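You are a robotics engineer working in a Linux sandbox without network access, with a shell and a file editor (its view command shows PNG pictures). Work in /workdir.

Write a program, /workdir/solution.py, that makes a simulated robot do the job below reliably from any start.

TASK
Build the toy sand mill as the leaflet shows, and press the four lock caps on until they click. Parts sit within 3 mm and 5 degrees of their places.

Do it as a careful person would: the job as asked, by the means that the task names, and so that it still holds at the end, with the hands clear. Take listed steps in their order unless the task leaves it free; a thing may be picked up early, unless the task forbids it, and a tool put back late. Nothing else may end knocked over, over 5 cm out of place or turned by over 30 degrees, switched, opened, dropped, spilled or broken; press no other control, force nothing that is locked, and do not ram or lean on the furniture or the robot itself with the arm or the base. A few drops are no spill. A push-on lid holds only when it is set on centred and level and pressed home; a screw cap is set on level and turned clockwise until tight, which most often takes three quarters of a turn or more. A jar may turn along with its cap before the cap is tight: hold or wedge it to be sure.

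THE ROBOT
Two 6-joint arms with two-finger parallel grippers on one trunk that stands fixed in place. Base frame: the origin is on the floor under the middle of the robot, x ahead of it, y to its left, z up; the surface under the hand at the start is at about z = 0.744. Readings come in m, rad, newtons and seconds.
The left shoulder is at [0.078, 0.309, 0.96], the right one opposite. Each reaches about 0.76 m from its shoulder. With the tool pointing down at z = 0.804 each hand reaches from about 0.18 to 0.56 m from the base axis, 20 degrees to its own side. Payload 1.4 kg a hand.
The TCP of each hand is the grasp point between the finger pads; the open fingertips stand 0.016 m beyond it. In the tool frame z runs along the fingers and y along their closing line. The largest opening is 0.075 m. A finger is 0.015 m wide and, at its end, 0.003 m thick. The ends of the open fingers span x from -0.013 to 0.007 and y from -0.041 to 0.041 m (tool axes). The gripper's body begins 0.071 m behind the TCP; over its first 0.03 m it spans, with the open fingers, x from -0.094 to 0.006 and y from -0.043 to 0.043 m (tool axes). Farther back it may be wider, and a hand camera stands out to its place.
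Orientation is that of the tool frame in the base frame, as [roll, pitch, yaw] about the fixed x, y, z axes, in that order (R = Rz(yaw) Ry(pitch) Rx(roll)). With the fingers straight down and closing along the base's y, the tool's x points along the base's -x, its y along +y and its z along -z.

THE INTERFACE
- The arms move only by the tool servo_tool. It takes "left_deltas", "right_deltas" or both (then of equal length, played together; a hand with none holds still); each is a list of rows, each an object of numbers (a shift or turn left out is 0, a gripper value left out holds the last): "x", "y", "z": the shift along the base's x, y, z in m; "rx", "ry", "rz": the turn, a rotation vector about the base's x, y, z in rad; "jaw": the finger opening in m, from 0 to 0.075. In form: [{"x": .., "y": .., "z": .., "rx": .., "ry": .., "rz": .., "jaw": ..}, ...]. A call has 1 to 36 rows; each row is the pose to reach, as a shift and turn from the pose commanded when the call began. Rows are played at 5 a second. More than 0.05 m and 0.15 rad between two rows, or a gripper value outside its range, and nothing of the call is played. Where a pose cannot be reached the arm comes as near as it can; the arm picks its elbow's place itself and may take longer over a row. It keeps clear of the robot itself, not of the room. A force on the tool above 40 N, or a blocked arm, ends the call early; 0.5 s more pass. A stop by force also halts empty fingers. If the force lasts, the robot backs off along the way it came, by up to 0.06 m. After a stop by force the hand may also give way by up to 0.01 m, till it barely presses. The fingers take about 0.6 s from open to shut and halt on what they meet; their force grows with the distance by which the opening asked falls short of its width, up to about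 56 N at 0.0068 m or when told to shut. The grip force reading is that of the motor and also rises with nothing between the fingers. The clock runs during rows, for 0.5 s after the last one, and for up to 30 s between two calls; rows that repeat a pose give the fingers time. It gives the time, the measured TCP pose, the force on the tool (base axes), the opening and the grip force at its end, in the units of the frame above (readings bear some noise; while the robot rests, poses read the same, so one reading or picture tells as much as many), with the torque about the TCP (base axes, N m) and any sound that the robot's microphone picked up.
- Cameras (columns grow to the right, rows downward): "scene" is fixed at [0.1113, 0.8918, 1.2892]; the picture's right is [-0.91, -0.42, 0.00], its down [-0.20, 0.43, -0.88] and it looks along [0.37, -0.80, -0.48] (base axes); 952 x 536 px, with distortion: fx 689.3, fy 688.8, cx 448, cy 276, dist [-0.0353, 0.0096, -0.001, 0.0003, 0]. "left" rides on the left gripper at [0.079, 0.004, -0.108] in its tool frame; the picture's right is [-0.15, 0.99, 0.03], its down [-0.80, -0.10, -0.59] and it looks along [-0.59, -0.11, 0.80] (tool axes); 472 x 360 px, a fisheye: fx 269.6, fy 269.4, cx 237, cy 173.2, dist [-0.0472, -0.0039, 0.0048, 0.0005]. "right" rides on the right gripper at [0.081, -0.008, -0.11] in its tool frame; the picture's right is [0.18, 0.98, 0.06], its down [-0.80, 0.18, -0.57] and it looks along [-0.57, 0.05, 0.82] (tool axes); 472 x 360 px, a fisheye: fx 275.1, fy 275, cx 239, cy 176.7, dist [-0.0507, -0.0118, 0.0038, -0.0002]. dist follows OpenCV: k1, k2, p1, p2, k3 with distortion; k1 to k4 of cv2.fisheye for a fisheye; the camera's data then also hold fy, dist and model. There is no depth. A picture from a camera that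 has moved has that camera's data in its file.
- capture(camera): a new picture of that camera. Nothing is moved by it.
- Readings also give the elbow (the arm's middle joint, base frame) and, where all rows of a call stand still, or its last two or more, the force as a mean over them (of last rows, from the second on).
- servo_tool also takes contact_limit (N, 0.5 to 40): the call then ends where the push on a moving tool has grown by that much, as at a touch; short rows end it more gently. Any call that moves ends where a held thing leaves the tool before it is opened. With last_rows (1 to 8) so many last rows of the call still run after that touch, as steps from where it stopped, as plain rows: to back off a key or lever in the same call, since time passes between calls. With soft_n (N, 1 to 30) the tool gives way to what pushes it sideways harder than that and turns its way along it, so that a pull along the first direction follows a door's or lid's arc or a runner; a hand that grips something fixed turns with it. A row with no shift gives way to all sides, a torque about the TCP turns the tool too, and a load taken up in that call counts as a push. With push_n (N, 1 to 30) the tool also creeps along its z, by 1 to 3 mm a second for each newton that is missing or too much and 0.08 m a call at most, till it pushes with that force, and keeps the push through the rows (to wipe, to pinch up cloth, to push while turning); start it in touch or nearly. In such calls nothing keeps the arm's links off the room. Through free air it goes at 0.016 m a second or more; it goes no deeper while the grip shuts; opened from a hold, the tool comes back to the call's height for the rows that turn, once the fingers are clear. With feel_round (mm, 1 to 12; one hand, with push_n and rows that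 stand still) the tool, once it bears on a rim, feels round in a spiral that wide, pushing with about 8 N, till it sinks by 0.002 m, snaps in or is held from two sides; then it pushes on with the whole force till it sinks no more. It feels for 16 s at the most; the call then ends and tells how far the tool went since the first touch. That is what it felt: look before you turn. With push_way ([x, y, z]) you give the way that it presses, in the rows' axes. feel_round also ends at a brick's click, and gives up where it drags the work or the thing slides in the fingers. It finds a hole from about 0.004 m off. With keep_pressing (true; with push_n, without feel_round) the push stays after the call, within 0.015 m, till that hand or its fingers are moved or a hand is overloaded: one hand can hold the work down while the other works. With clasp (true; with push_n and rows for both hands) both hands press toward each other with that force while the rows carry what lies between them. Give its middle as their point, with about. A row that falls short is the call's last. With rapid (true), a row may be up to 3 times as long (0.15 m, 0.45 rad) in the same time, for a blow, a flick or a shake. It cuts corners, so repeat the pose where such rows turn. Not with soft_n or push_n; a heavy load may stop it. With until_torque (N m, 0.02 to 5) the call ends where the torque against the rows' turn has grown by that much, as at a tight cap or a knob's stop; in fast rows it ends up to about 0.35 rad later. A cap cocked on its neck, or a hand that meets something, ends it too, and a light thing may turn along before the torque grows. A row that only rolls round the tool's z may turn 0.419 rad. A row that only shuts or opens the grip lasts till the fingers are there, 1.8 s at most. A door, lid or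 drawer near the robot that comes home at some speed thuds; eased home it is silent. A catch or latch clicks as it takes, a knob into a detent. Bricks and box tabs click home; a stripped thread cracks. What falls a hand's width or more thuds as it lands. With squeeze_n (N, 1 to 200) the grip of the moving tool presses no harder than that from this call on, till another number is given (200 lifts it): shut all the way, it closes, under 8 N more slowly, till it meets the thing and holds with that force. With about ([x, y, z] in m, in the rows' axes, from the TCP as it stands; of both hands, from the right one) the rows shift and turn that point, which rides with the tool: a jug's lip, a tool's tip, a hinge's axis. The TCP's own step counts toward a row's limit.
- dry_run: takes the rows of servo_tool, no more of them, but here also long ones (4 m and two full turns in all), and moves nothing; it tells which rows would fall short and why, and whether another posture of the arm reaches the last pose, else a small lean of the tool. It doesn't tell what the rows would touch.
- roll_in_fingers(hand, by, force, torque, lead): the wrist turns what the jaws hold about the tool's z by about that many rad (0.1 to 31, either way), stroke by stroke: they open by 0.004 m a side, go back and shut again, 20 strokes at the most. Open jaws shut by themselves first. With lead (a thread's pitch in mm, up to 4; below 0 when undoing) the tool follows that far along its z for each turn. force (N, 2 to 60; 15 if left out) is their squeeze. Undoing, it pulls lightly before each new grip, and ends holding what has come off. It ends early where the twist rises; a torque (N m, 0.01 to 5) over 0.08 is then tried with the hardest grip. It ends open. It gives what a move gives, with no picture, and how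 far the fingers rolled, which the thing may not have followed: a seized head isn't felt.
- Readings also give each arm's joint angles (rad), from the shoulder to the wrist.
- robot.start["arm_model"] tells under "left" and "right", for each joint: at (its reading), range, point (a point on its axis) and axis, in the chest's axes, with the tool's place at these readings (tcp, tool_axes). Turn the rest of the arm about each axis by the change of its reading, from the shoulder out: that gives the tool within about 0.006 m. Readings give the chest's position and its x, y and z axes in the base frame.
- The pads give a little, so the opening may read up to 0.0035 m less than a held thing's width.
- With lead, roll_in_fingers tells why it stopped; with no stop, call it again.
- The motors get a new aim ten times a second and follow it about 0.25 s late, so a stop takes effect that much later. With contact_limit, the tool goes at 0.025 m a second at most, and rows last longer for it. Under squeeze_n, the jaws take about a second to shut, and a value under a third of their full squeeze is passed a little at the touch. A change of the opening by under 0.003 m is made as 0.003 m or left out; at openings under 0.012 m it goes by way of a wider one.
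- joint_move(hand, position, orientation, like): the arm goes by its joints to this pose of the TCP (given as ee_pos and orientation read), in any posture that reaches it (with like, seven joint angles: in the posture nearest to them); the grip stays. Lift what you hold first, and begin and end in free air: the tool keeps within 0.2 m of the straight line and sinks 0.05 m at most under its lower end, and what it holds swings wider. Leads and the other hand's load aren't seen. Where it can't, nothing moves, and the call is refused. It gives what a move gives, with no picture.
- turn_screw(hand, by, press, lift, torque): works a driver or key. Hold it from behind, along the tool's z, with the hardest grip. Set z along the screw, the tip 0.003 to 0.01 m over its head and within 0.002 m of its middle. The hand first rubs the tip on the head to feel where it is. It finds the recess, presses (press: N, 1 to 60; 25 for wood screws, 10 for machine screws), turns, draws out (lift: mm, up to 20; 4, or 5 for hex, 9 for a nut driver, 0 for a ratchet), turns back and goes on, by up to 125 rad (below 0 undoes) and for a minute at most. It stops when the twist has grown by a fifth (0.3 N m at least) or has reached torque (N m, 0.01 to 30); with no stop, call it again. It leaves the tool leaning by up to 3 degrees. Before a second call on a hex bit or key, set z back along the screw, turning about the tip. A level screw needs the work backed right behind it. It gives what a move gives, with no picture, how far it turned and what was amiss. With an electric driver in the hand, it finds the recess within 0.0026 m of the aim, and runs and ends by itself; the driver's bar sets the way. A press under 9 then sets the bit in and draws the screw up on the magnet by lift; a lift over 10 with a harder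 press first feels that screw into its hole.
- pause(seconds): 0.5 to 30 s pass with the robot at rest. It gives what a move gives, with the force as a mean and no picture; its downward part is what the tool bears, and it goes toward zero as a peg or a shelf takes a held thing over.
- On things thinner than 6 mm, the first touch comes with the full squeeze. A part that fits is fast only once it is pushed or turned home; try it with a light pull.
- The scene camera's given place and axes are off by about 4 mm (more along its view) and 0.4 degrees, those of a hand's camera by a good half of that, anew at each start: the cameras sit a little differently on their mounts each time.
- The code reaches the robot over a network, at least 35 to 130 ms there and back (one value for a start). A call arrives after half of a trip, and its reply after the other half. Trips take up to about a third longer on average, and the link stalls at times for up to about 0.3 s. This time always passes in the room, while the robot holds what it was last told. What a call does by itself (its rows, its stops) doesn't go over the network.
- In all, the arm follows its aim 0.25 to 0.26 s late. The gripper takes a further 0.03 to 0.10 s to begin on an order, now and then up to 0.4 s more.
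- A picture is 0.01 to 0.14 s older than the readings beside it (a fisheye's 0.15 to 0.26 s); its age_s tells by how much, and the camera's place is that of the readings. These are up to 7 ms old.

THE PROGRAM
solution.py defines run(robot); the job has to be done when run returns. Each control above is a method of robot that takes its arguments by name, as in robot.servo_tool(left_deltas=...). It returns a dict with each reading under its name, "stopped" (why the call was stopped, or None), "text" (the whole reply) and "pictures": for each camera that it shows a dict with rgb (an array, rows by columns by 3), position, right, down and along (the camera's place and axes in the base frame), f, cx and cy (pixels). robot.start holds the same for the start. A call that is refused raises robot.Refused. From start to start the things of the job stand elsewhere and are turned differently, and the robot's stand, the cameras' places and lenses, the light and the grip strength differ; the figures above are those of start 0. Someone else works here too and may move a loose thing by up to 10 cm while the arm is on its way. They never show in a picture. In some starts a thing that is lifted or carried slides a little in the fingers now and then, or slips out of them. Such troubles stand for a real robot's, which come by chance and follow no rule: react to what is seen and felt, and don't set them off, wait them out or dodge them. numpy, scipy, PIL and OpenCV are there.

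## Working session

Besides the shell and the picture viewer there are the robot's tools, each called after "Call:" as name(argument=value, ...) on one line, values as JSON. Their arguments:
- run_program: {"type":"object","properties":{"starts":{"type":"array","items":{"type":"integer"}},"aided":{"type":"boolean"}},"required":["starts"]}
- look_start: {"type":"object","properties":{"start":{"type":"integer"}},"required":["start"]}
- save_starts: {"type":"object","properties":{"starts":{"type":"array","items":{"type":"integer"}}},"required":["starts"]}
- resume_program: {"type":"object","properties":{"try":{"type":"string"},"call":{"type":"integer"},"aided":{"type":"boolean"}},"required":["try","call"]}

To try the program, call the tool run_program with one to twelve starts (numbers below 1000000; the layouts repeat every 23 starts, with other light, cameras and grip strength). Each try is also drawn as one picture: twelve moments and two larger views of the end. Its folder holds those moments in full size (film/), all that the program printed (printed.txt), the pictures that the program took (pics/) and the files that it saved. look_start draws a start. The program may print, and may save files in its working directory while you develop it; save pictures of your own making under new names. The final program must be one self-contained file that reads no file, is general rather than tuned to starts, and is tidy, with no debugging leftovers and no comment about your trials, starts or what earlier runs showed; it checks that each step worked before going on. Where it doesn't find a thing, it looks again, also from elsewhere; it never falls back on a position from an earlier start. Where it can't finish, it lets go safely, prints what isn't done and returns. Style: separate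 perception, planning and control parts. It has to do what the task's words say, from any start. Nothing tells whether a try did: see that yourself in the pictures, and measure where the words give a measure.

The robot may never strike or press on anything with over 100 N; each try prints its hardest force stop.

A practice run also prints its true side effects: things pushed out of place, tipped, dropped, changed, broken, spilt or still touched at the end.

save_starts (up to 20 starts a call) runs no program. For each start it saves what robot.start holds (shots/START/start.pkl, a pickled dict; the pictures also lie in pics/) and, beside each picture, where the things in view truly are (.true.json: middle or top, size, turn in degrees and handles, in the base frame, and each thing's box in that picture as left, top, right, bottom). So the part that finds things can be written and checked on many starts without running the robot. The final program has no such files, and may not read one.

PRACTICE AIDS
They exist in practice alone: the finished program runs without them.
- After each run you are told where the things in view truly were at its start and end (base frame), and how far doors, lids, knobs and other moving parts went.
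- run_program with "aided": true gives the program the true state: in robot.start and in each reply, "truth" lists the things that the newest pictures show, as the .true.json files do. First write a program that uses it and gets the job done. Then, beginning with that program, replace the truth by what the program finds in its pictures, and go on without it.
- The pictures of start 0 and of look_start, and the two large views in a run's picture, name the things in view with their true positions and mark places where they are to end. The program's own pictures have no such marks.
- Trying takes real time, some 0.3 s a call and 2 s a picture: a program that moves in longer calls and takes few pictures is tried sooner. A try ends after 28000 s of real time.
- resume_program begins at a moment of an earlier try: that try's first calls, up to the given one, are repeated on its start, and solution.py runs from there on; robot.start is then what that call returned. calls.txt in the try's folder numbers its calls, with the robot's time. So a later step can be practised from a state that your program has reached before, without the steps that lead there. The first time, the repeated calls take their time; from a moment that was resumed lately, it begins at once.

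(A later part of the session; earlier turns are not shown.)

```bash
cd /workdir && cat src/a_head.py src/f_control.py
```

```text
import os; os.environ["OPENBLAS_NUM_THREADS"] = "1"  # dev
import collections
import functools
import itertools
import math

import cv2
import numpy as np
from scipy import ndimage
from scipy.spatial import ConvexHull, cKDTree
from scipy.spatial.transform import Rotation

# ======================================================================================
# Geometry and arm kinematics
# ======================================================================================

EX, EY, EZ = np.eye(3)
HANDS = ("left", "right")


def unit(v):
    v = np.asarray(v, float)
    return v / np.maximum(np.linalg.norm(v, axis=-1, keepdims=True), 1e-12)


def rot(vector):
    return cv2.Rodrigues(np.asarray(vector, float))[0]


def rotvec(matrix):
    return Rotation.from_matrix(matrix).as_rotvec()


def pose(position=(0, 0, 0), turn=None):
    T = np.eye(4)
    T[:3, 3] = position
    if turn is not None:
        T[:3, :3] = turn
    return T


def inverse(T):
    return pose(-T[:3, :3].T @ T[:3, 3], T[:3, :3].T)


def apply(T, points):
    return np.asarray(points, float) @ T[:3, :3].T + T[:3, 3]


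def shifted(T, shift):
    return pose(T[:3, 3] + shift, T[:3, :3])


def difference(A, B):
    """Shift and turn, in the outer frame's axes, that take pose B to pose A."""
    return np.r_[A[:3, 3] - B[:3, 3], rotvec(A[:3, :3] @ B[:3, :3].T)]


def apart(A, B):
    """The distance between two poses; a turn counts as the way it takes at a part's size."""
    return np.linalg.norm(difference(A, B) * [1, 1, 1, 0.05, 0.05, 0.05])


def moved(T, step):
    return pose(T[:3, 3] + step[:3], rot(step[3:6]) @ T[:3, :3])


def skew(v):
    return np.array([[0, -v[2], v[1]], [v[2], 0, -v[0]], [-v[1], v[0], 0]])


def adjoint(T):
    """Takes a twist (velocity at the origin, turn) from the pose's frame to the outer frame."""
    A = np.zeros((6, 6))
    A[:3, :3] = A[3:, 3:] = T[:3, :3]
    A[:3, 3:] = skew(T[:3, 3]) @ T[:3, :3]
    return A


def turning(a, b):
    """The shortest turn that takes direction a to direction b."""
    axis = np.cross(a, b)
    return rot(unit(axis) * math.atan2(np.linalg.norm(axis), np.dot(a, b)))


def read_pose(reply, hand):
    return pose(reply[hand + "_ee_pos"], Rotation.from_euler("xyz", reply[hand + "_orientation"]).as_matrix())


def wrap(angle, period=2 * math.pi):
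    return (angle + period / 2) % period - period / 2


class Kinematics:
    """Closed-form model of one arm. Joints: yaw, shoulder, elbow, wrist pitch, wrist swing, roll."""

    OFFSET, UPPER, FORE, FORE_BEND, WRIST = 0.02, 0.264, 0.2523, -0.24, 0.0743
    TCP = np.array([0.044, 0.0, 0.166])
    LOW = np.array([-1.9, -1.0, 0.36, -1.535, -1.535, -2.059])
    HIGH = np.array([1.9, 2.059, 2.9, 1.535, 1.535, 2.059])

    def __init__(self, hand, start):
        self.hand = hand
        axis_point = start["arm_model"][hand]["point"][0]
        self.origin = np.array([axis_point[0], axis_point[1], round(start["chest position"][2], 3)])

    def joints(self, reply):
        """The joint angles that fit both the joint readings and the finer reading of the tool's pose."""
        q, s = reply[self.hand + "_joint angles"], -1 if self.hand == "left" else 1
        q = np.array([s * q[0], q[1], q[3], q[4], s * (q[5] - math.pi / 2), s * q[6]])
        weights = np.array([12, 12, 12, 2, 2, 2])
        J, error = self.jacobian(q) * weights[:, None], difference(read_pose(reply, self.hand), self.forward(q))
        return q + np.linalg.solve(J.T @ J + np.eye(6), J.T @ (error * weights))

    def chain(self, q):
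        """Tool pose, and a point on and the direction of each joint's axis."""
        yaw = rot(EZ * q[0])
        out, side = yaw[:, 0], yaw[:, 1]
        along = lambda angle: out * math.sin(angle) + EZ * math.cos(angle)
        shoulder = self.origin + self.OFFSET * out
        elbow = shoulder + self.UPPER * along(q[1])
        wrist = elbow + self.FORE * along(q[1] + q[2] + self.FORE_BEND)
        pitch = q[1] + q[2] + q[3]
        centre = wrist + self.WRIST * along(pitch)
        pitched = yaw @ rot(EY * pitch)
        tool = pitched @ rot(EX * q[4]) @ rot(EZ * q[5])
        points = np.array([self.origin, shoulder, elbow, wrist, centre, centre])
        axes = np.array([EZ, side, side, side, pitched[:, 0], tool[:, 2]])
        return pose(centre + tool @ self.TCP, tool), points, axes

    def limbs(self, q):
        """Kinds and poses of the arm's bodies from the shoulder to the wrist."""
        _, points, axes = self.chain(q)
        ways = np.vstack([np.diff(points[1:5], axis=0), -axes[4]])
        return [(kind, pose(point, turning(EZ, way)))
                for kind, point, way in zip(("link", "link", "wrist", "motor"), points[1:], ways)]

    def forward(self, q):
        return self.chain(q)[0]

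    def jacobian(self, q, point=(0, 0, 0)):
        """Slopes of the shift of a point on the tool, and of the tool's turn."""
        T, points, axes = self.chain(q)
        return np.vstack([np.cross(axes, apply(T, point) - points).T, axes.T])

    def inverse(self, T):
        """Joint angles for one tool pose or a stack of them. Beyond reach the elbow is at its limit."""
        R = T[..., :3, :3]
        x, y, z = np.moveaxis(T[..., :3, 3] - R @ self.TCP - self.origin, -1, 0)
        yaw = np.arctan2(y, x)
        cos, sin = np.cos(yaw)[..., None], np.sin(yaw)[..., None]
        out, side = cos * R[..., 0, :] + sin * R[..., 1, :], cos * R[..., 1, :] - sin * R[..., 0, :]
        swing, roll = -np.arcsin(np.clip(side[..., 2], -1, 1)), np.arctan2(side[..., 0], side[..., 1])
        pitch = np.arctan2(out[..., 2], R[..., 2, 2]) % (2 * math.pi)
        r, h = np.hypot(x, y) - self.OFFSET - self.WRIST * np.sin(pitch), z - self.WRIST * np.cos(pitch)
        cos_bend = (r * r + h * h - self.UPPER ** 2 - self.FORE ** 2) / (2 * self.UPPER * self.FORE)
        bend = np.arccos(np.clip(cos_bend, -1, math.cos(self.LOW[2] + self.FORE_BEND)))
        shoulder = np.arctan2(r, h) - np.arctan2(self.FORE * np.sin(bend), self.UPPER + self.FORE * np.cos(bend))
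        elbow = bend - self.FORE_BEND
        return np.stack([yaw, shoulder, elbow, pitch - shoulder - elbow, swing, roll], -1)

    def slack(self, q):
        """Distance in rad to the nearest joint limit."""
        return np.minimum(q - self.LOW, self.HIGH - q).min(-1)

    def nearest(self, T, margin=0.05):
        """Joint angles that put the tool at this pose, leaning it as little as the joints' limits ask for."""
        side = unit(np.cross(EZ, T[:3, 3] - self.origin))
        q, lean = self.inverse(T), 0.0
        for step in (0.03, 0.001) if self.slack(q) < margin else ():
            leans = np.array(sorted(lean + step * np.arange(-30, 31), key=abs))
            poses = np.tile(T, (len(leans), 1, 1))
            poses[:, :3, :3] = Rotation.from_rotvec(np.outer(leans, side)).as_matrix() @ T[:3, :3]
            options = self.inverse(poses)
            best = np.minimum(self.slack(options), margin).argmax()
            q, lean = options[best], leans[best]
        return np.clip(q, self.LOW, self.HIGH)


# ======================================================================================
# Control: moving soft, sticky arms
# ======================================================================================

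class Setback(Exception):
    """Something didn't go as planned."""


class Arm:
    """Moves one arm. Each joint's command leads it by the lag that its friction causes, which is learnt."""

    STIFFNESS = np.array([80.0, 80.0, 80.0, 10.0, 10.0, 10.0])
    LAG_PER_TORQUE = np.array([0, 2.1, 2.1, 5, 5, 0]) * 0.001
    SCATTER = np.array([2, 2.4, 3.2, 3.1, 3.1, 2.7]) * 0.001

    def __init__(self, rig, hand):
        self.rig, self.hand, self.model = rig, hand, rig.world.arms[hand]
        self.kin, start = self.model.kin, rig.robot.start
        self.commanded, self.joints = read_pose(start, hand), self.kin.joints(start)
        self.friction, self.bias, self.lessons = np.array([8, 6, 8, 13, 14, 14]) * 0.001, np.zeros(6), np.zeros(6)
        self.way, self.stuck, self.gripping = np.zeros(6), np.zeros(6), False
        self.read(start)

    def read(self, reply):
        """Take in a reply. A stop of either arm leaves both commanded to where they are."""
        if reply.get("stopped"):
            self.commanded = read_pose(reply, self.hand)
        joints = self.kin.joints(reply)
        travel = joints - self.joints
        self.way = np.clip(self.way + np.sign(travel) * np.maximum(np.abs(travel) - 0.001, 0) / 0.002, -1, 1)
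        self.joints, self.gap = joints, reply[self.hand + "_finger_gap"]
        self.force = np.array(reply.get(self.hand + "_mean force") or reply[self.hand + "_force"])
        return Posture(joints, self.way, self.gap, self.gripping)

    @property
    def tool(self):
        return self.model.tool(self.joints, self.way).T

    def lead(self, q, way):
        return self.bias + way * (self.friction + self.LAG_PER_TORQUE * np.abs(self.model.weight_torques(q)))

    def play(self, aims, jaw=None, **options):
        """Command these joint angles in turn."""
        poses, last = [self.commanded], self.kin.inverse(self.commanded)
        for aim in np.clip(aims, self.kin.LOW, self.kin.HIGH):
            step = difference(self.kin.forward(aim), poses[-1])
            count = int(max(np.linalg.norm(step[:3]) / 0.044, np.linalg.norm(step[3:]) / 0.135)) + 1
            poses += [self.kin.forward(q) for q in np.linspace(last, aim, count + 1)[1:]]
            last = aim
        for first in range(1, len(poses), 36):
            batch = poses[first:first + 36]
            rows = [dict(zip(("x", "y", "z", "rx", "ry", "rz"), difference(T, self.commanded).tolist())) for T in batch]
            if jaw is not None and not self.gripping:
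                rows = [dict(row, jaw=float(min(jaw, WIDEST))) for row in rows]
            reply = self.rig.robot.servo_tool(**{self.hand + "_deltas": rows}, **options)
            self.commanded = batch[-1]
            clicked = self.rig.read(reply)
            if reply["stopped"] and not clicked:
                raise Setback(reply["stopped"])
            if "out of reach" in reply["text"]:
                reached = self.kin.forward(self.joints + self.lead(self.joints, self.way))
                if apart(reached, self.commanded) > 0.004:
                    self.commanded = reached
                    raise Setback(f"the {self.hand} arm falls short")

    def follow(self, path, jaw=None, free=True):
        """Take the joints along these angles. A move through free air teaches the friction."""
        aims, way, turned_at, last = [], np.zeros(6), self.joints, self.joints
        for q in path:
            new_way = np.where(np.abs(q - last) > 1e-5, np.sign(q - last), way)
            turned_at, way = np.where(new_way != way, last, turned_at), new_way
            aims += [last + 0.8 * self.lead(last, way)] * (not aims) + [q + self.lead(q, way)]
            last = q
        begin = self.joints
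        self.play(aims[:-1] + [aims[-1] + self.stuck * (self.stuck * way > 0)] * 2, jaw)
        still = free * (np.abs(last - begin) > 0.001) * (np.abs(self.joints - begin) < 0.4 * np.abs(last - begin))
        self.stuck = still * way * np.clip(self.stuck * way + 0.6 * self.SCATTER, 0.6 * self.SCATTER, 0.008)
        taught = free * (np.abs(last - turned_at) > 0.012)
        self.lessons += taught
        lesson = taught * np.clip(last - self.joints, -0.01, 0.01) * np.maximum(1 / (self.lessons + 3), 0.1)
        self.bias, self.friction = self.bias + lesson, self.friction + 0.7 * lesson * way

    def travel_to(self, q, jaw=None):
        """Go to these joint angles over everything, and ease in at the end."""
        path = [self.joints] + route(self.rig.world, self.hand, q, max(self.gap, jaw or 0))
        first = [path[0] + share * (path[1] - path[0]) for share in (0.15, 0.45)] * (len(path) > 2)
        self.follow(first + path[1:-1] + [q + share * (path[-2] - q) for share in (0.45, 0.15, 0)], jaw)

    def travel(self, T, jaw=None):
        self.travel_to(self.model.joints_for(T), jaw)

    def bearing(self, q, force, focus):
        """How far the commands have to lead the joints for a point on the tool to press down with this force."""
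        return -force * self.kin.jacobian(self.model.corrected(q, self.way)[0], focus)[2] / self.STIFFNESS

    def yielding(self, focus):
        """How far a point on the tool gives way for each newton that pushes it up."""
        return -self.kin.jacobian(self.joints, focus)[:3] @ self.bearing(self.joints, 1.0, focus)

    def glide(self, T, pace=0.008, free=True, force=0.0):
        """Go straight and slowly to a near pose; with a force, the fingertips press down on the way."""
        start, step = self.tool, difference(T, self.tool)
        count = int(max(np.linalg.norm(step[:3]) / pace, np.linalg.norm(step[3:]) / 0.04)) + 2
        path = [self.model.joints_for(moved(start, step * share)) for share in np.linspace(0, 1, count + 1)]
        end = self.model.joints_for(T, np.sign(path[-1] - path[-2]))
        blend = np.linspace(self.joints - path[0], end - path[-1], count + 1)
        self.follow([q + self.bearing(q, force, TIP_LENGTH * MM * EZ) for q in (path + blend)[1:]], free=free)

    def miss(self, T, focus):
        """Shift of a point on the tool, and turn, that are still needed to reach a pose."""
        return difference(T @ pose(focus), self.tool @ pose(focus))

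    def nudge(self, T, focus, weights, free=True):
        """A small, exact move. Every joint that moves adds scatter, so only the joints that pay are used."""
        error, best = self.miss(T, focus), (np.inf, None)
        J = self.kin.jacobian(self.joints, focus) * weights[:, None]
        noise = (J ** 2).sum(0) * self.SCATTER ** 2
        for used in map(np.array, itertools.product((0, 1), repeat=6)):
            solve = np.linalg.solve((J * used).T @ (J * used) + 1e-5 * np.eye(6), (J * used).T)
            rest = J @ solve @ (error * weights) - error * weights
            if used.any():
                best = min(best, (rest @ rest + noise @ used, solve), key=lambda b: b[0])
        start, q = self.kin.forward(self.joints) @ pose(focus), self.joints
        for _ in range(3):
            q = q + best[1] @ (difference(moved(start, error), self.kin.forward(q) @ pose(focus)) * weights)
        if self.kin.slack(q) < 0.03 or np.abs(q - self.joints).max() > 0.3:
            q = self.model.joints_for(T)
        self.follow(np.linspace(self.joints, q, int(np.linalg.norm(error[:3]) / 0.004) + 3)[1:], free=free)

    def settle(self, T, focus, weights, tolerance, free=True):
        """Nudge until the weighted miss is within the tolerance."""
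        for _ in range(4):
            if np.linalg.norm(self.miss(T, focus) * weights) < tolerance:
                break
            self.nudge(T, focus, weights, free)
            dbg("     settle", self.miss(T, focus) * 1000)  # dev

    def press(self, force, focus, sink):
        """Press down through a point on the tool, and ease off. The force is plumb once that has sunk this far."""
        q = self.kin.inverse(shifted(self.kin.forward(self.joints), -sink * EZ))
        twists = np.outer([0.25, 0.5, 0.75, 1, 1, 1, 1, 0.6, 0.3, 0.1], self.bearing(q, force, focus))
        self.play([q + twist + self.lead(q, 0.7 * np.tanh(twist / 0.01)) for twist in twists])

    def grip(self):
        self.play([self.joints + self.bias] * 5, 0.0)
        self.gripping = True

    def open(self, opening):
        self.gripping = False
        self.play([self.joints + self.bias] * 3, opening)


class Rig:
    """The robot's arms and cameras, tied to the world model."""

    def __init__(self, robot):
        self.robot, self.world, self.clicks = robot, World(robot.start), 0
        self.arms = {hand: Arm(self, hand) for hand in HANDS}
        self.read(robot.start)
        self.first_pictures = [Picture(hand, robot.start["pictures"][hand], self.world.postures) for hand in HANDS]

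    def read(self, reply):
        """Take in a reply. Tells whether something clicked home."""
        self.world.advance({hand: arm.read(reply) for hand, arm in self.arms.items()})
        clicked = any(sound in str(reply.get("heard")) for sound in ("click", "snap"))
        self.clicks += clicked
        return clicked

    def snap(self, camera):
        return Picture(camera, self.robot.capture(camera=camera)["pictures"][camera], self.world.postures)
```

Call:
run_program(starts=[189])

```text
start 189: the program ran to its end; ended at 810 s after 456 calls; force stops 0; side effects: none; picture: runs/041_start189/film.png
truly, at the start (base frame, m): mill base middle [0.541, 0.117, 0.744], turned 89.0 degrees; short side frame middle [0.661, 0.148, 0.767], turned -107.0 degrees; short side frame middle [0.432, 0.454, 0.767], turned -158.0 degrees; big paddle wheel middle [0.341, -0.261, 0.766], turned -145.0 degrees; tall side frame middle [0.549, 0.328, 0.781], turned -113.0 degrees; tall side frame middle [0.593, 0.322, 0.781], turned -103.0 degrees; small paddle wheel middle [0.453, -0.292, 0.757], turned 50.0 degrees; top deck middle [0.343, 0.009, 0.742], turned -2.0 degrees; sand hopper middle [0.347, 0.349, 0.759], turned 25.0 degrees; hopper sieve middle [0.49, -0.137, 0.743], turned 171.0 degrees; lock cap middle [0.354, -0.183, 0.739], turned -3.0 degrees; lock cap middle [0.669, -0.158, 0.739], turned 148.0 degrees; lock cap middle [0.377, -0.098, 0.739], turned 43.0 degrees; lock cap middle [0.605, -0.166, 0.739], turned 77.0 degrees
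truly, at the end (base frame, m): mill base middle [0.511, 0.128, 0.744], turned 109.0 degrees; short side frame middle [0.544, 0.139, 0.778], turned -71.0 degrees; short side frame middle [0.477, 0.117, 0.778], turned 108.0 degrees; big paddle wheel middle [0.51, 0.127, 0.785], turned 109.0 degrees; tall side frame middle [0.477, 0.116, 0.85], turned -72.0 degrees; tall side frame middle [0.544, 0.139, 0.85], turned -71.0 degrees; small paddle wheel middle [0.509, 0.127, 0.853], turned -72.0 degrees; top deck middle [0.51, 0.128, 0.896], turned 109.0 degrees; sand hopper middle [0.511, 0.128, 0.92], turned 40.0 degrees; hopper sieve middle [0.511, 0.129, 0.952], turned -178.0 degrees; lock cap middle [0.532, 0.177, 0.9], turned 4.0 degrees; lock cap middle [0.489, 0.079, 0.9], turned 149.0 degrees; lock cap middle [0.464, 0.154, 0.9], turned 69.0 degrees; lock cap middle [0.557, 0.102, 0.9], turned 113.0 degrees
The sand mill is built, and all four caps clicked.
```

```bash
cd /workdir && cat src/g_task.py src/h_run.py
```

```text
# ======================================================================================
# The job: looking around
# ======================================================================================

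class Scout:
    """Takes the cameras where they are needed, with one arm over the table at a time."""

    # Azimuth toward the robot's middle, reach, tilt and height of the tool.
    SURVEY = ((0.1, 0.26, 0.1, 0.24), (0.75, 0.28, 0.15, 0.24), (0.65, 0.42, 0.6, 0.24), (0.1, 0.4, 0.6, 0.24),
              (-0.5, 0.38, 0.5, 0.24))
    SEARCH = [(azimuth, reach, tilt, 0.29) for azimuth in (-1.0, -0.45, 0.1, 0.65, 1.1)
              for reach, tilt in ((0.22, 0.2), (0.44, 0.65))][:-1]
    PARKED = (-1.8, 0.185, 0.25, 0.3)
    FEWEST_EDGES = 12

    def __init__(self, rig):
        self.rig, self.world = rig, rig.world
        self.parked, self.absences = set(), collections.Counter()

    def lookout(self, hand, azimuth, reach, tilt, height):
        yaw = rot(EZ * azimuth * (-1 if hand == "left" else 1))
        position = self.rig.arms[hand].kin.origin * [1, 1, 0] + yaw @ [reach, 0, self.world.table_height + height]
        return pose(position, yaw @ rot(EY * (math.pi - tilt)))

    def go(self, hand, lookout):
        arm = self.rig.arms[hand]
        arm.travel_to(arm.kin.inverse(self.lookout(hand, *lookout)), WIDEST)

    def park(self, hand):
        if hand not in self.parked:
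            self.go(hand, self.PARKED)
            self.parked.add(hand)

    def take_arm(self, hand):
        self.park(HANDS[hand == "left"])
        self.parked.discard(hand)
        return self.rig.arms[hand]

    def snap_from(self, hand, lookout):
        self.take_arm(hand)
        self.go(hand, lookout)
        return self.rig.snap(hand)

    def near_views(self, spot, distance, openly):
        """A hand's picture of a spot and one of the scene; then the same from another side."""
        for hand, T in viewpoints(self.world, spot, distance, self.parked, openly):
            self.take_arm(hand).travel(T, WIDEST)
            yield [self.rig.snap(hand), self.rig.snap("scene")]

    def survey(self):
        """Map the parts and calibrate the arms. Gives the spots of the table top."""
        world, rig = self.world, self.rig
        pictures = list(rig.first_pictures)
        for lookouts in (self.SURVEY, self.SEARCH):
            pictures += [self.snap_from(hand, lookout) for hand in HANDS for lookout in lookouts]
            self.park(HANDS[-1])
            pictures.insert(0, rig.snap("scene"))
            make_map(world, pictures)
            for picture in pictures: dbg_picture(rig, picture, [])  # dev
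            dbg("missing", [p.kind for p in world.parts if not p.known], "scale %.4f" % world.scale)  # dev
            if world.base.known:
                return Finder(world, pictures).table_top()
        raise Setback("the mill base isn't to be seen")

    def watch(self, cameras, parts):
        """Update the world from new pictures, and make sure that these parts are there."""
        pictures = [self.rig.snap(camera) for camera in cameras]
        lost = next(track(self.world, pictures, parts), None)
        for picture in pictures: dbg_picture(self.rig, picture, parts)  # dev
        for part, (count, share) in pictures[0].matches.items():
            if part.holder is None and not part.built and count >= 20:
                self.absences[part] = (self.absences[part] + 1) * (share < 0.15)
                part.known = self.absences[part] < 2
                if not part.known: dbg("   ABSENT", part.kind)  # dev
        if lost is not None:
            lost.known = False
            raise Setback(f"the {NAMES[lost.kind]} isn't where it was")

    def review(self, parts):
        """Look from two sides at where these parts were last. Gives those that aren't there."""
        world, verdicts = self.world, {part: [None if part.known else False] for part in parts}
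        watched = [part for part in parts if part is world.base or not part.known]
        for part in watched:
            part.known = True
        spots = np.array([world.where(part)[:3, 3] for part in parts])
        for pictures in self.near_views((spots.mean(0) + spots[spots[:, 2].argmax()]) / 2 + 0.01 * EZ, 0.15, False):
            list(track(world, pictures, watched))
            for picture in pictures: dbg_picture(self.rig, picture, parts)  # dev
            for part in parts:
                verdicts[part].append(shown(pictures, part))
        return [part for part in parts if False in verdicts[part] and True not in verdicts[part]]

    def examine(self, part, distance, pictures):
        """Look for a part near where it is supposed to be, however it lies. Adds to the pictures."""
        world, silhouettes = self.world, []
        near = [picture for pair in self.near_views(world.middle(part), distance, True) for picture in pair]
        dbg("   looking for", part.kind, world.middle(part) * 1000, distance)  # dev
        pictures += near
        part.known = False
        for picture in near:
            world.observe(picture)
            silhouettes.append(Silhouette(world, picture, part, 0.12, 170))
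        finder = Finder(world, near or pictures, self.FEWEST_EDGES)
        T = best_pose(finder.lying_matches(part, 1.0) + finder.tumbled_matches(part, silhouettes), 0.62)
        if T is not None:
            world.discover(part, T)
            for picture in near:
                world.observe(picture, [part])
        for picture in near: dbg_picture(self.rig, picture, [part])  # dev
        dbg("   examined", part.kind, part.known, world.middle(part) * 1000, "lean %.0f" % np.degrees(lean_of(part.kind, world.where(part))), dbg_true(self, part))  # dev

    def spy(self, part, pictures, ruled_out):
        """Look for a part on the table in pictures from afar, away from some spots."""
        matches = Finder(self.world, pictures, self.FEWEST_EDGES).lying_matches(part, 0.9)
        T = best_pose([match for match in matches
                       if all(np.linalg.norm(match.T[:3, 3] - spot) > 0.05 for spot in ruled_out)], 0.55)
        if T is not None:
            self.world.discover(part, T)

    def search(self, part):
        """Look for a lost part where it last was, on the mill, and then from ever more places.
        What is found is looked at closely."""
        world, pictures, ruled_out = self.world, [self.rig.snap("scene")], []
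        world.observe(pictures[0])
        last, lookouts, self.absences[part] = world.where(part), list(itertools.product(HANDS, self.SEARCH)), 0

        def detour(hand, lookout):
            aim = apply(self.lookout(hand, *lookout), [-0.05, 0, 0.3])
            return np.linalg.norm((aim - last[:3, 3])[:2]) + 0.15 * (hand in self.parked)

        self.examine(part, 0.13, pictures)
        if not part.known and world.base.known:
            world.suppose(part, pose(np.mean([world.middle(other) for other in world.known() if other.built], 0)))
            self.examine(part, 0.16, pictures)
        while lookouts:
            if not part.known and len(ruled_out) < 5:
                self.spy(part, pictures, ruled_out)
            if part.known:
                ruled_out.append(world.where(part)[:3, 3])
                self.examine(part, 0.04 + 1.3 * part.shape.radius, pictures)
            if part.known:
                part.faint = apart(world.where(part), last) < 0.004
                return
            world.suppose(part, last)
            lookouts.sort(key=lambda choice: -detour(*choice))
            pictures.append(self.snap_from(*lookouts.pop()))
            world.observe(pictures[-1])
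            dbg_picture(self.rig, pictures[-1], [])  # dev


# ======================================================================================
# The job: handling one part
# ======================================================================================

class Handler:
    """Picks up, slides, sets down and fits parts, and checks each of these."""

    EMPTY_GAP, DRAG_FORCE, LEE = 0.0004, 5.0, 0.0006
    DITHER = np.array([(0, 0, 0), (0, 0, 0), (0, 1, 0), (0, -1, 0), (1, 0, 0), (-1, 0, 0)]) * 0.0012
    FORCES = {"cap": (6, 14, 22, 30, 36), "short": (5, 10), "tall": (5, 10), "deck": (4, 8), "big": (3,), "small": (3,)}
    PADS = 0.01 * EZ

    def __init__(self, rig, scout):
        self.rig, self.world, self.scout = rig, rig.world, scout
        self.low_arm, self.picked_at = None, None

    def reach_for(self, arm, part, hold):
        """Bring the fingers to a hold, guided by the hand's camera."""
        target = lambda lift: self.world.where(part) @ shifted(hold.T, lift * hold.way)
        planned = target(0)
        arm.travel(target(0.045), hold.opening(PICK_SLACK))
        self.scout.watch([arm.hand], [part])
        if apart(target(0), planned) > 0.008:
            raise Setback(f"the {NAMES[part.kind]} has moved")
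        self.low_arm = arm
        arm.glide(target(0.002))
        self.scout.watch([arm.hand], [part])
        dbg("   seen", arm.miss(target(0), self.PADS) * 1000)  # dev
        if np.linalg.norm(arm.miss(target(0), self.PADS)[:3]) > 0.012:
            raise Setback(f"the fingers don't get to the {NAMES[part.kind]}")
        arm.settle(target(0), self.PADS, np.array([1, 1, 1.3, 0.04, 0.04, 0.03]), 0.0016)

    def grasp(self, arm, part, hold):
        self.picked_at = arm.tool
        arm.grip()
        dbg("   gap %.1f of %.1f" % (arm.gap * 1000, hold.width * 1000))  # dev
        if arm.gap < self.EMPTY_GAP or abs(arm.gap + PAD_GIVE - hold.width) > 0.004:
            part.known = False
            raise Setback(f"the fingers missed the {NAMES[part.kind]}")

    def pick(self, arm, part, hold):
        self.reach_for(arm, part, hold)
        aimed = self.world.where(part) @ hold.T
        self.grasp(arm, part, hold)
        across = arm.tool[:3, 1]
        centred = shifted(aimed, across * (across @ (arm.tool - aimed)[:3, 3]))
        self.world.attach(part, arm.hand, centred @ inverse(hold.seated), pivot=self.PADS)
        self.rise(0.03)
        before = part.node.guess().T  # dev
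        self.scout.watch([arm.hand, "scene"], [part])
        dbg("   in hand", difference(part.node.guess().T, before) * 1000, "gap %.1f" % (arm.gap * 1000))  # dev
        if apart(inverse(part.node.guess().T), hold.seated) > 0.009:
            raise Setback(f"the {NAMES[part.kind]} has shifted in the fingers")

    def slide(self, arm, part, hold, goal):
        """Move a part over the table, gripped or hooked."""
        world = self.world
        self.reach_for(arm, part, hold)
        if hold.width:
            self.grasp(arm, part, hold)
        in_hand = inverse(arm.tool) @ world.where(part)
        arm.glide(goal @ inverse(in_hand), 0.004, free=False, force=0 if hold.width else self.DRAG_FORCE)
        world.lay(part, pose((arm.tool @ in_hand)[:3, 3], goal[:3, :3]), 4.0)
        if hold.width:
            arm.open(hold.opening(RELEASE_SLACK))
        self.rise()
        self.scout.watch([arm.hand, "scene"], [part])
        dbg("   slid", difference(world.where(part), goal) * 1000)  # dev

    def lower_and_open(self, arm, T):
        if np.linalg.norm((T - arm.tool)[:3, 3]) > 0.01:
            arm.travel(shifted(T, 0.025 * EZ))
            self.low_arm = arm
            arm.glide(T, 0.005, free=False)
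        self.low_arm = arm
        arm.open(arm.gap + PAD_GIVE + RELEASE_SLACK)

    def set_down(self, arm, part, goal):
        """A part that is let go leaning tips by itself, and has to be found anew."""
        world = self.world
        self.lower_and_open(arm, shifted(goal @ inverse(part.node.guess().T), -0.001 * EZ))
        world.lay(part, pose(world.where(part)[:3, 3], goal[:3, :3]))
        part.known = lean_of(part.kind, goal) < 0.05
        self.rise()
        if part.known:
            self.scout.watch([arm.hand], [part])

    def fit(self, arm, part, seat, turn):
        """Put the held part into its seat and let go. Tells whether it went in."""
        world = self.world
        watched = [part, world.base] + [below.part for below, _ in seat.anchors]
        watch = lambda: self.scout.watch([arm.hand, "scene"], watched)
        target = lambda offset: seat.actual(world) @ pose(offset) @ turn @ inverse(part.node.guess().T)
        arm.travel(target((seat.entry + 0.025) * EZ))
        planned = target(0 * EZ)
        for dither in self.DITHER:
            watch()
            if apart(target(0 * EZ), planned) > 0.008:
                raise Setback(f"the {NAMES[part.kind]} or its seat has shifted")
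            self.low_arm = arm
            aim = dither + self.lee(arm, part) @ seat.actual(world)[:3, :3]
            arm.glide(target(aim + (seat.entry + 0.004) * EZ))
            self.line_up(arm, part, lambda: target(aim + (seat.entry + 0.003) * EZ), watch)
            if (self.push_in(arm, part, seat, target(aim)) if part.kind in self.FORCES else
                    self.ease_in(arm, part, seat, target, aim, watch)):
                break
            arm.glide(shifted(arm.tool, 0.018 * EZ), free=False)
            self.shake(watched)
        else:
            return False
        T = world.where(part)
        if part.kind == "cap":
            seat.fill(part)
            T = seat.actual(world)
        world.attach(part, world.base, T, 2.0)
        self.shake(watched)
        arm.open(arm.gap + PAD_GIVE + RELEASE_SLACK)
        self.rise()
        watch()
        dbg("   RESULT", difference(world.where(part), seat.nominal(world) @ turn) * 1000, np.array(seat.offset(world, part)) * [1000, 1000, 57.3]); dbg_truth(self, part)  # dev
        return True

    def lee(self, arm, part):
        """A part that lands on a pin is pushed the way that the arm yields, so it's aimed a little to the other side."""
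        return -self.LEE * (part.kind in PINNED) * unit(arm.yielding(part.node.guess().T[:3, 3]) * [1, 1, 0])

    @staticmethod
    def gauge(part, height):
        """The held part's place on the tool, and how much its misses along and about each axis matter."""
        return part.node.guess().T[:3, 3], np.array([1, 1, height, 0.03, 0.03, 0.005 if part.kind in ROUND else 0.04])

    def line_up(self, arm, part, target, watch, free=True):
        """Correct the held part's pose until the cameras agree that it's right."""
        focus, weights = self.gauge(part, 0.3 if free else 0.5)
        for _ in range(4):
            arm.settle(target(), focus, weights, 0.0009, free)
            watch()
            dbg("   seen", arm.miss(target(), focus) * 1000)  # dev
            miss = np.linalg.norm(arm.miss(target(), focus) * weights)
            if miss < 0.0012:
                break
        if miss > 0.005:
            raise Setback(f"the {NAMES[part.kind]} doesn't get to its seat")

    def push_in(self, arm, part, seat, home):
        """Lower the part and press. Tells whether it went home: a cap must click."""
        (focus, weights), clicks = self.gauge(part, 0.3), self.rig.clicks
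        arm.nudge(home, focus, weights, free=False)
        dbg("   in", arm.miss(home, focus) * 1000, arm.force)  # dev
        height = lambda: -arm.miss(home, focus)[2]
        clicked = lambda: part.kind == "cap" and self.rig.clicks > clicks
        for force in self.FORCES[part.kind]:
            astray = np.linalg.norm(arm.miss(home, focus)[:2]) > 0.0035 + 0.00012 * force
            if clicked() or astray or (force > 6 and height() > seat.entry - 0.003):
                return clicked()
            arm.press(force, focus, np.clip(height(), 0, 0.004))
            dbg("   push", force, arm.miss(home, focus) * 1000, arm.force)  # dev
            if part.kind != "cap" and height() < 0.002:
                break
        return clicked() if part.kind == "cap" else height() < 0.0035

    def ease_in(self, arm, part, seat, target, aim, watch):
        """Lower a part that has play in its seat, and centre it just before it bears. Tells whether it is down."""
        focus, weights = self.gauge(part, 0.3)
        height = lambda: -arm.miss(target(aim), focus)[2]
        arm.nudge(target(aim + 0.001 * EZ), focus, weights, free=False)
        dbg("   in", arm.miss(target(aim), focus) * 1000, arm.force)  # dev
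        if height() < 0.7 * seat.entry:
            self.line_up(arm, part, lambda: target(seat.centring(self.world) + 0.001 * EZ), watch, free=False)
        return height() < 0.003

    @staticmethod
    def shake(parts):
        """Parts that have touched each other may have moved a little."""
        for part in set(parts):
            part.node.loosen(part.play() * (0.25 if part.holder is None else 0.5))

    def rise(self, height=0.04):
        """Lift the hand that is down at the work, if there is one."""
        arm, self.low_arm = self.low_arm, None
        if arm is not None:
            arm.glide(shifted(arm.tool, height * EZ), free=False)

    def put_back(self):
        """Let go of what a hand holds, at the place that it was taken from."""
        for hand, arm in self.rig.arms.items():
            if arm.gripping:
                self.lower_and_open(arm, self.picked_at if arm.gap > self.EMPTY_GAP else arm.tool)
            for part in self.world.parts:
                if part.holder == hand:
                    self.world.lose(part)
        self.rise()

    def recover(self, seat):
        """After a setback: get clear of the work, and keep only a grip that is known to be good."""
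        world = self.world
        for part in [part for part in world.parts if part.holder in HANDS]:
            arm = self.rig.arms[part.holder]
            if arm.gripping and arm.gap > self.EMPTY_GAP:
                self.rise()
                if part.known:
                    return
            elif part.kind == seat.kind and np.linalg.norm((seat.actual(world) - world.where(part))[:2, 3]) < 0.02:
                world.attach(part, world.base, seat.actual(world), 3.0)
                part.known = False
        self.put_back()


# ======================================================================================
# The job: building the mill
# ======================================================================================

class Builder:
    """Works through the leaflet, one checked move at a time."""

    MOST_ROUNDS, MOST_SETBACKS = 110, 10

    def __init__(self, robot):
        self.rig = Rig(robot)
        self.world, self.scout = self.rig.world, Scout(self.rig)
        self.handler, self.seats = Handler(self.rig, self.scout), leaflet(self.world.base)
        self.foreman, self.regrip, self.inspected = None, False, False
        self.setbacks, self.vain_searches = collections.Counter(), collections.Counter()

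    def open_seat(self):
        return next((seat for seat in self.seats if seat.part is None), None)

    def mill(self):
        return [part for part in self.world.parts if self.world.base in (part, part.holder)]

    def attempt(self, action, *arguments):
        try:
            action(*arguments)
            return True
        except (Setback, self.rig.robot.Refused, np.linalg.LinAlgError) as setback:
            print("Setback:", setback)
            dbg("SETBACK", setback)  # dev
            return False

    def build(self):
        for _ in range(self.MOST_ROUNDS):
            seat = self.open_seat()
            if self.inspected or self.setbacks[seat] >= self.MOST_SETBACKS:
                return
            self.setbacks[seat] += not self.attempt(self.work_toward, seat)

    def work_toward(self, seat):
        """Do the one thing that is due to get this seat filled, or with none left, to be sure of the mill."""
        self.handler.recover(seat)
        dbg_checkpoint(self)  # dev
        if self.foreman is None:
            self.foreman = Foreman(self.world, self.seats, self.scout.survey())
        elif seat is None or not all(part.known for part in self.mill()):
            self.inspect()
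        elif self.missing(seat):
            self.search(self.missing(seat)[0])
        else:
            move, self.regrip = self.foreman.next_move(seat, self.regrip), False
            if move is None:
                self.handler.put_back()
                self.doubt(seat.kind)
                raise Setback(f"no way is seen to fit a {NAMES[seat.kind]}")
            dbg_move(self, move)  # dev
            try:
                self.carry_out(move, seat)
            except Setback:
                move.part.mishaps[move.hand].append(self.world.where(move.hand))
                raise

    def missing(self, seat):
        """Lost parts that are worth a search now: once when they get lost, and again when their turn comes."""
        busy = any(self.world.held(hand) for hand in HANDS)
        return [part for part in self.world.parts
                if not (part.known or busy) and self.vain_searches[part] < 1 + (part.kind == seat.kind)]

    def search(self, part):
        self.scout.search(part)
        self.vain_searches[part] = 0 if part.known else self.vain_searches[part] + 1

    def doubt(self, kind):
        """Have the loose parts of this kind looked at again."""
        for part in self.world.known():
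            part.known = part.built or part.kind != kind

    def carry_out(self, move, seat):
        handler, part, turn = self.handler, move.part, inverse(seat.actual(self.world)) @ move.goal
        arm = self.scout.take_arm(move.hand)
        if move.action == "slide":
            handler.slide(arm, part, move.hold, move.goal)
            return
        if part.holder != move.hand:
            handler.pick(arm, part, move.hold)
        if move.action == "relay":
            handler.set_down(arm, part, move.goal)
        elif not handler.fit(arm, part, seat, turn):
            self.regrip = True
            raise Setback(f"the {NAMES[part.kind]} doesn't go in")
        elif seat.holds(self.world, part):
            seat.fill(part)
        elif not part.built:
            part.known = False
            raise Setback(f"the {NAMES[part.kind]} doesn't seem to sit right")

    def inspect(self):
        """Look the mill over. A part is taken to be gone only if nothing holds it down."""
        world = self.world
        self.handler.put_back()
        gone = self.scout.review(self.mill())
        dbg("   INSPECT gone", [p.kind for p in gone], [(s.kind, np.array(s.offset(world, s.part)) * [1000, 1000, 57.3]) for s in self.seats if s.part])  # dev
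        if world.base in gone:
            world.base.known = False
            self.scout.search(world.base)
            raise Setback("the mill base has moved")
        due = self.open_seat()
        for seat in reversed(self.seats):
            held_down = seat.kind == "cap" or any(other.part and other.spot[2] > seat.spot[2] for other in self.seats)
            if seat.part and not held_down and (seat.part in gone or not seat.holds(world, seat.part)):
                seat.part.built, seat.part = False, None
        for part in [part for part in self.mill() if not part.built]:
            if part in gone:
                world.lose(part)
            elif due is self.open_seat() and due.kind == part.kind != "cap" and due.holds(world, part):
                due.fill(part)
        self.inspected = self.open_seat() is None

    def finish(self):
        """Let go, take the hands clear, and tell how things stand."""
        def clear_away():
            self.handler.recover(self.open_seat())
            self.handler.put_back()
            for hand in HANDS:
                self.scout.park(hand)

        any(self.attempt(clear_away) for _ in range(3))
        undone = [NAMES[seat.kind] for seat in self.seats if seat.part is None]
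        doubtful = [NAMES[seat.kind] for seat in self.seats
                    if seat.part and seat.kind not in PINNED and not seat.holds(self.world, seat.part)]
        print("Not fitted: " + ", ".join(undone) if undone else "The sand mill is built, and all four caps clicked.")
        if doubtful:
            print("May not sit exactly in place: " + ", ".join(doubtful))
        dbg("NOT DONE" if undone else "DONE", undone, doubtful)  # dev


def run(robot):
    builder = Builder(robot)
    builder.build()
    builder.finish()
```

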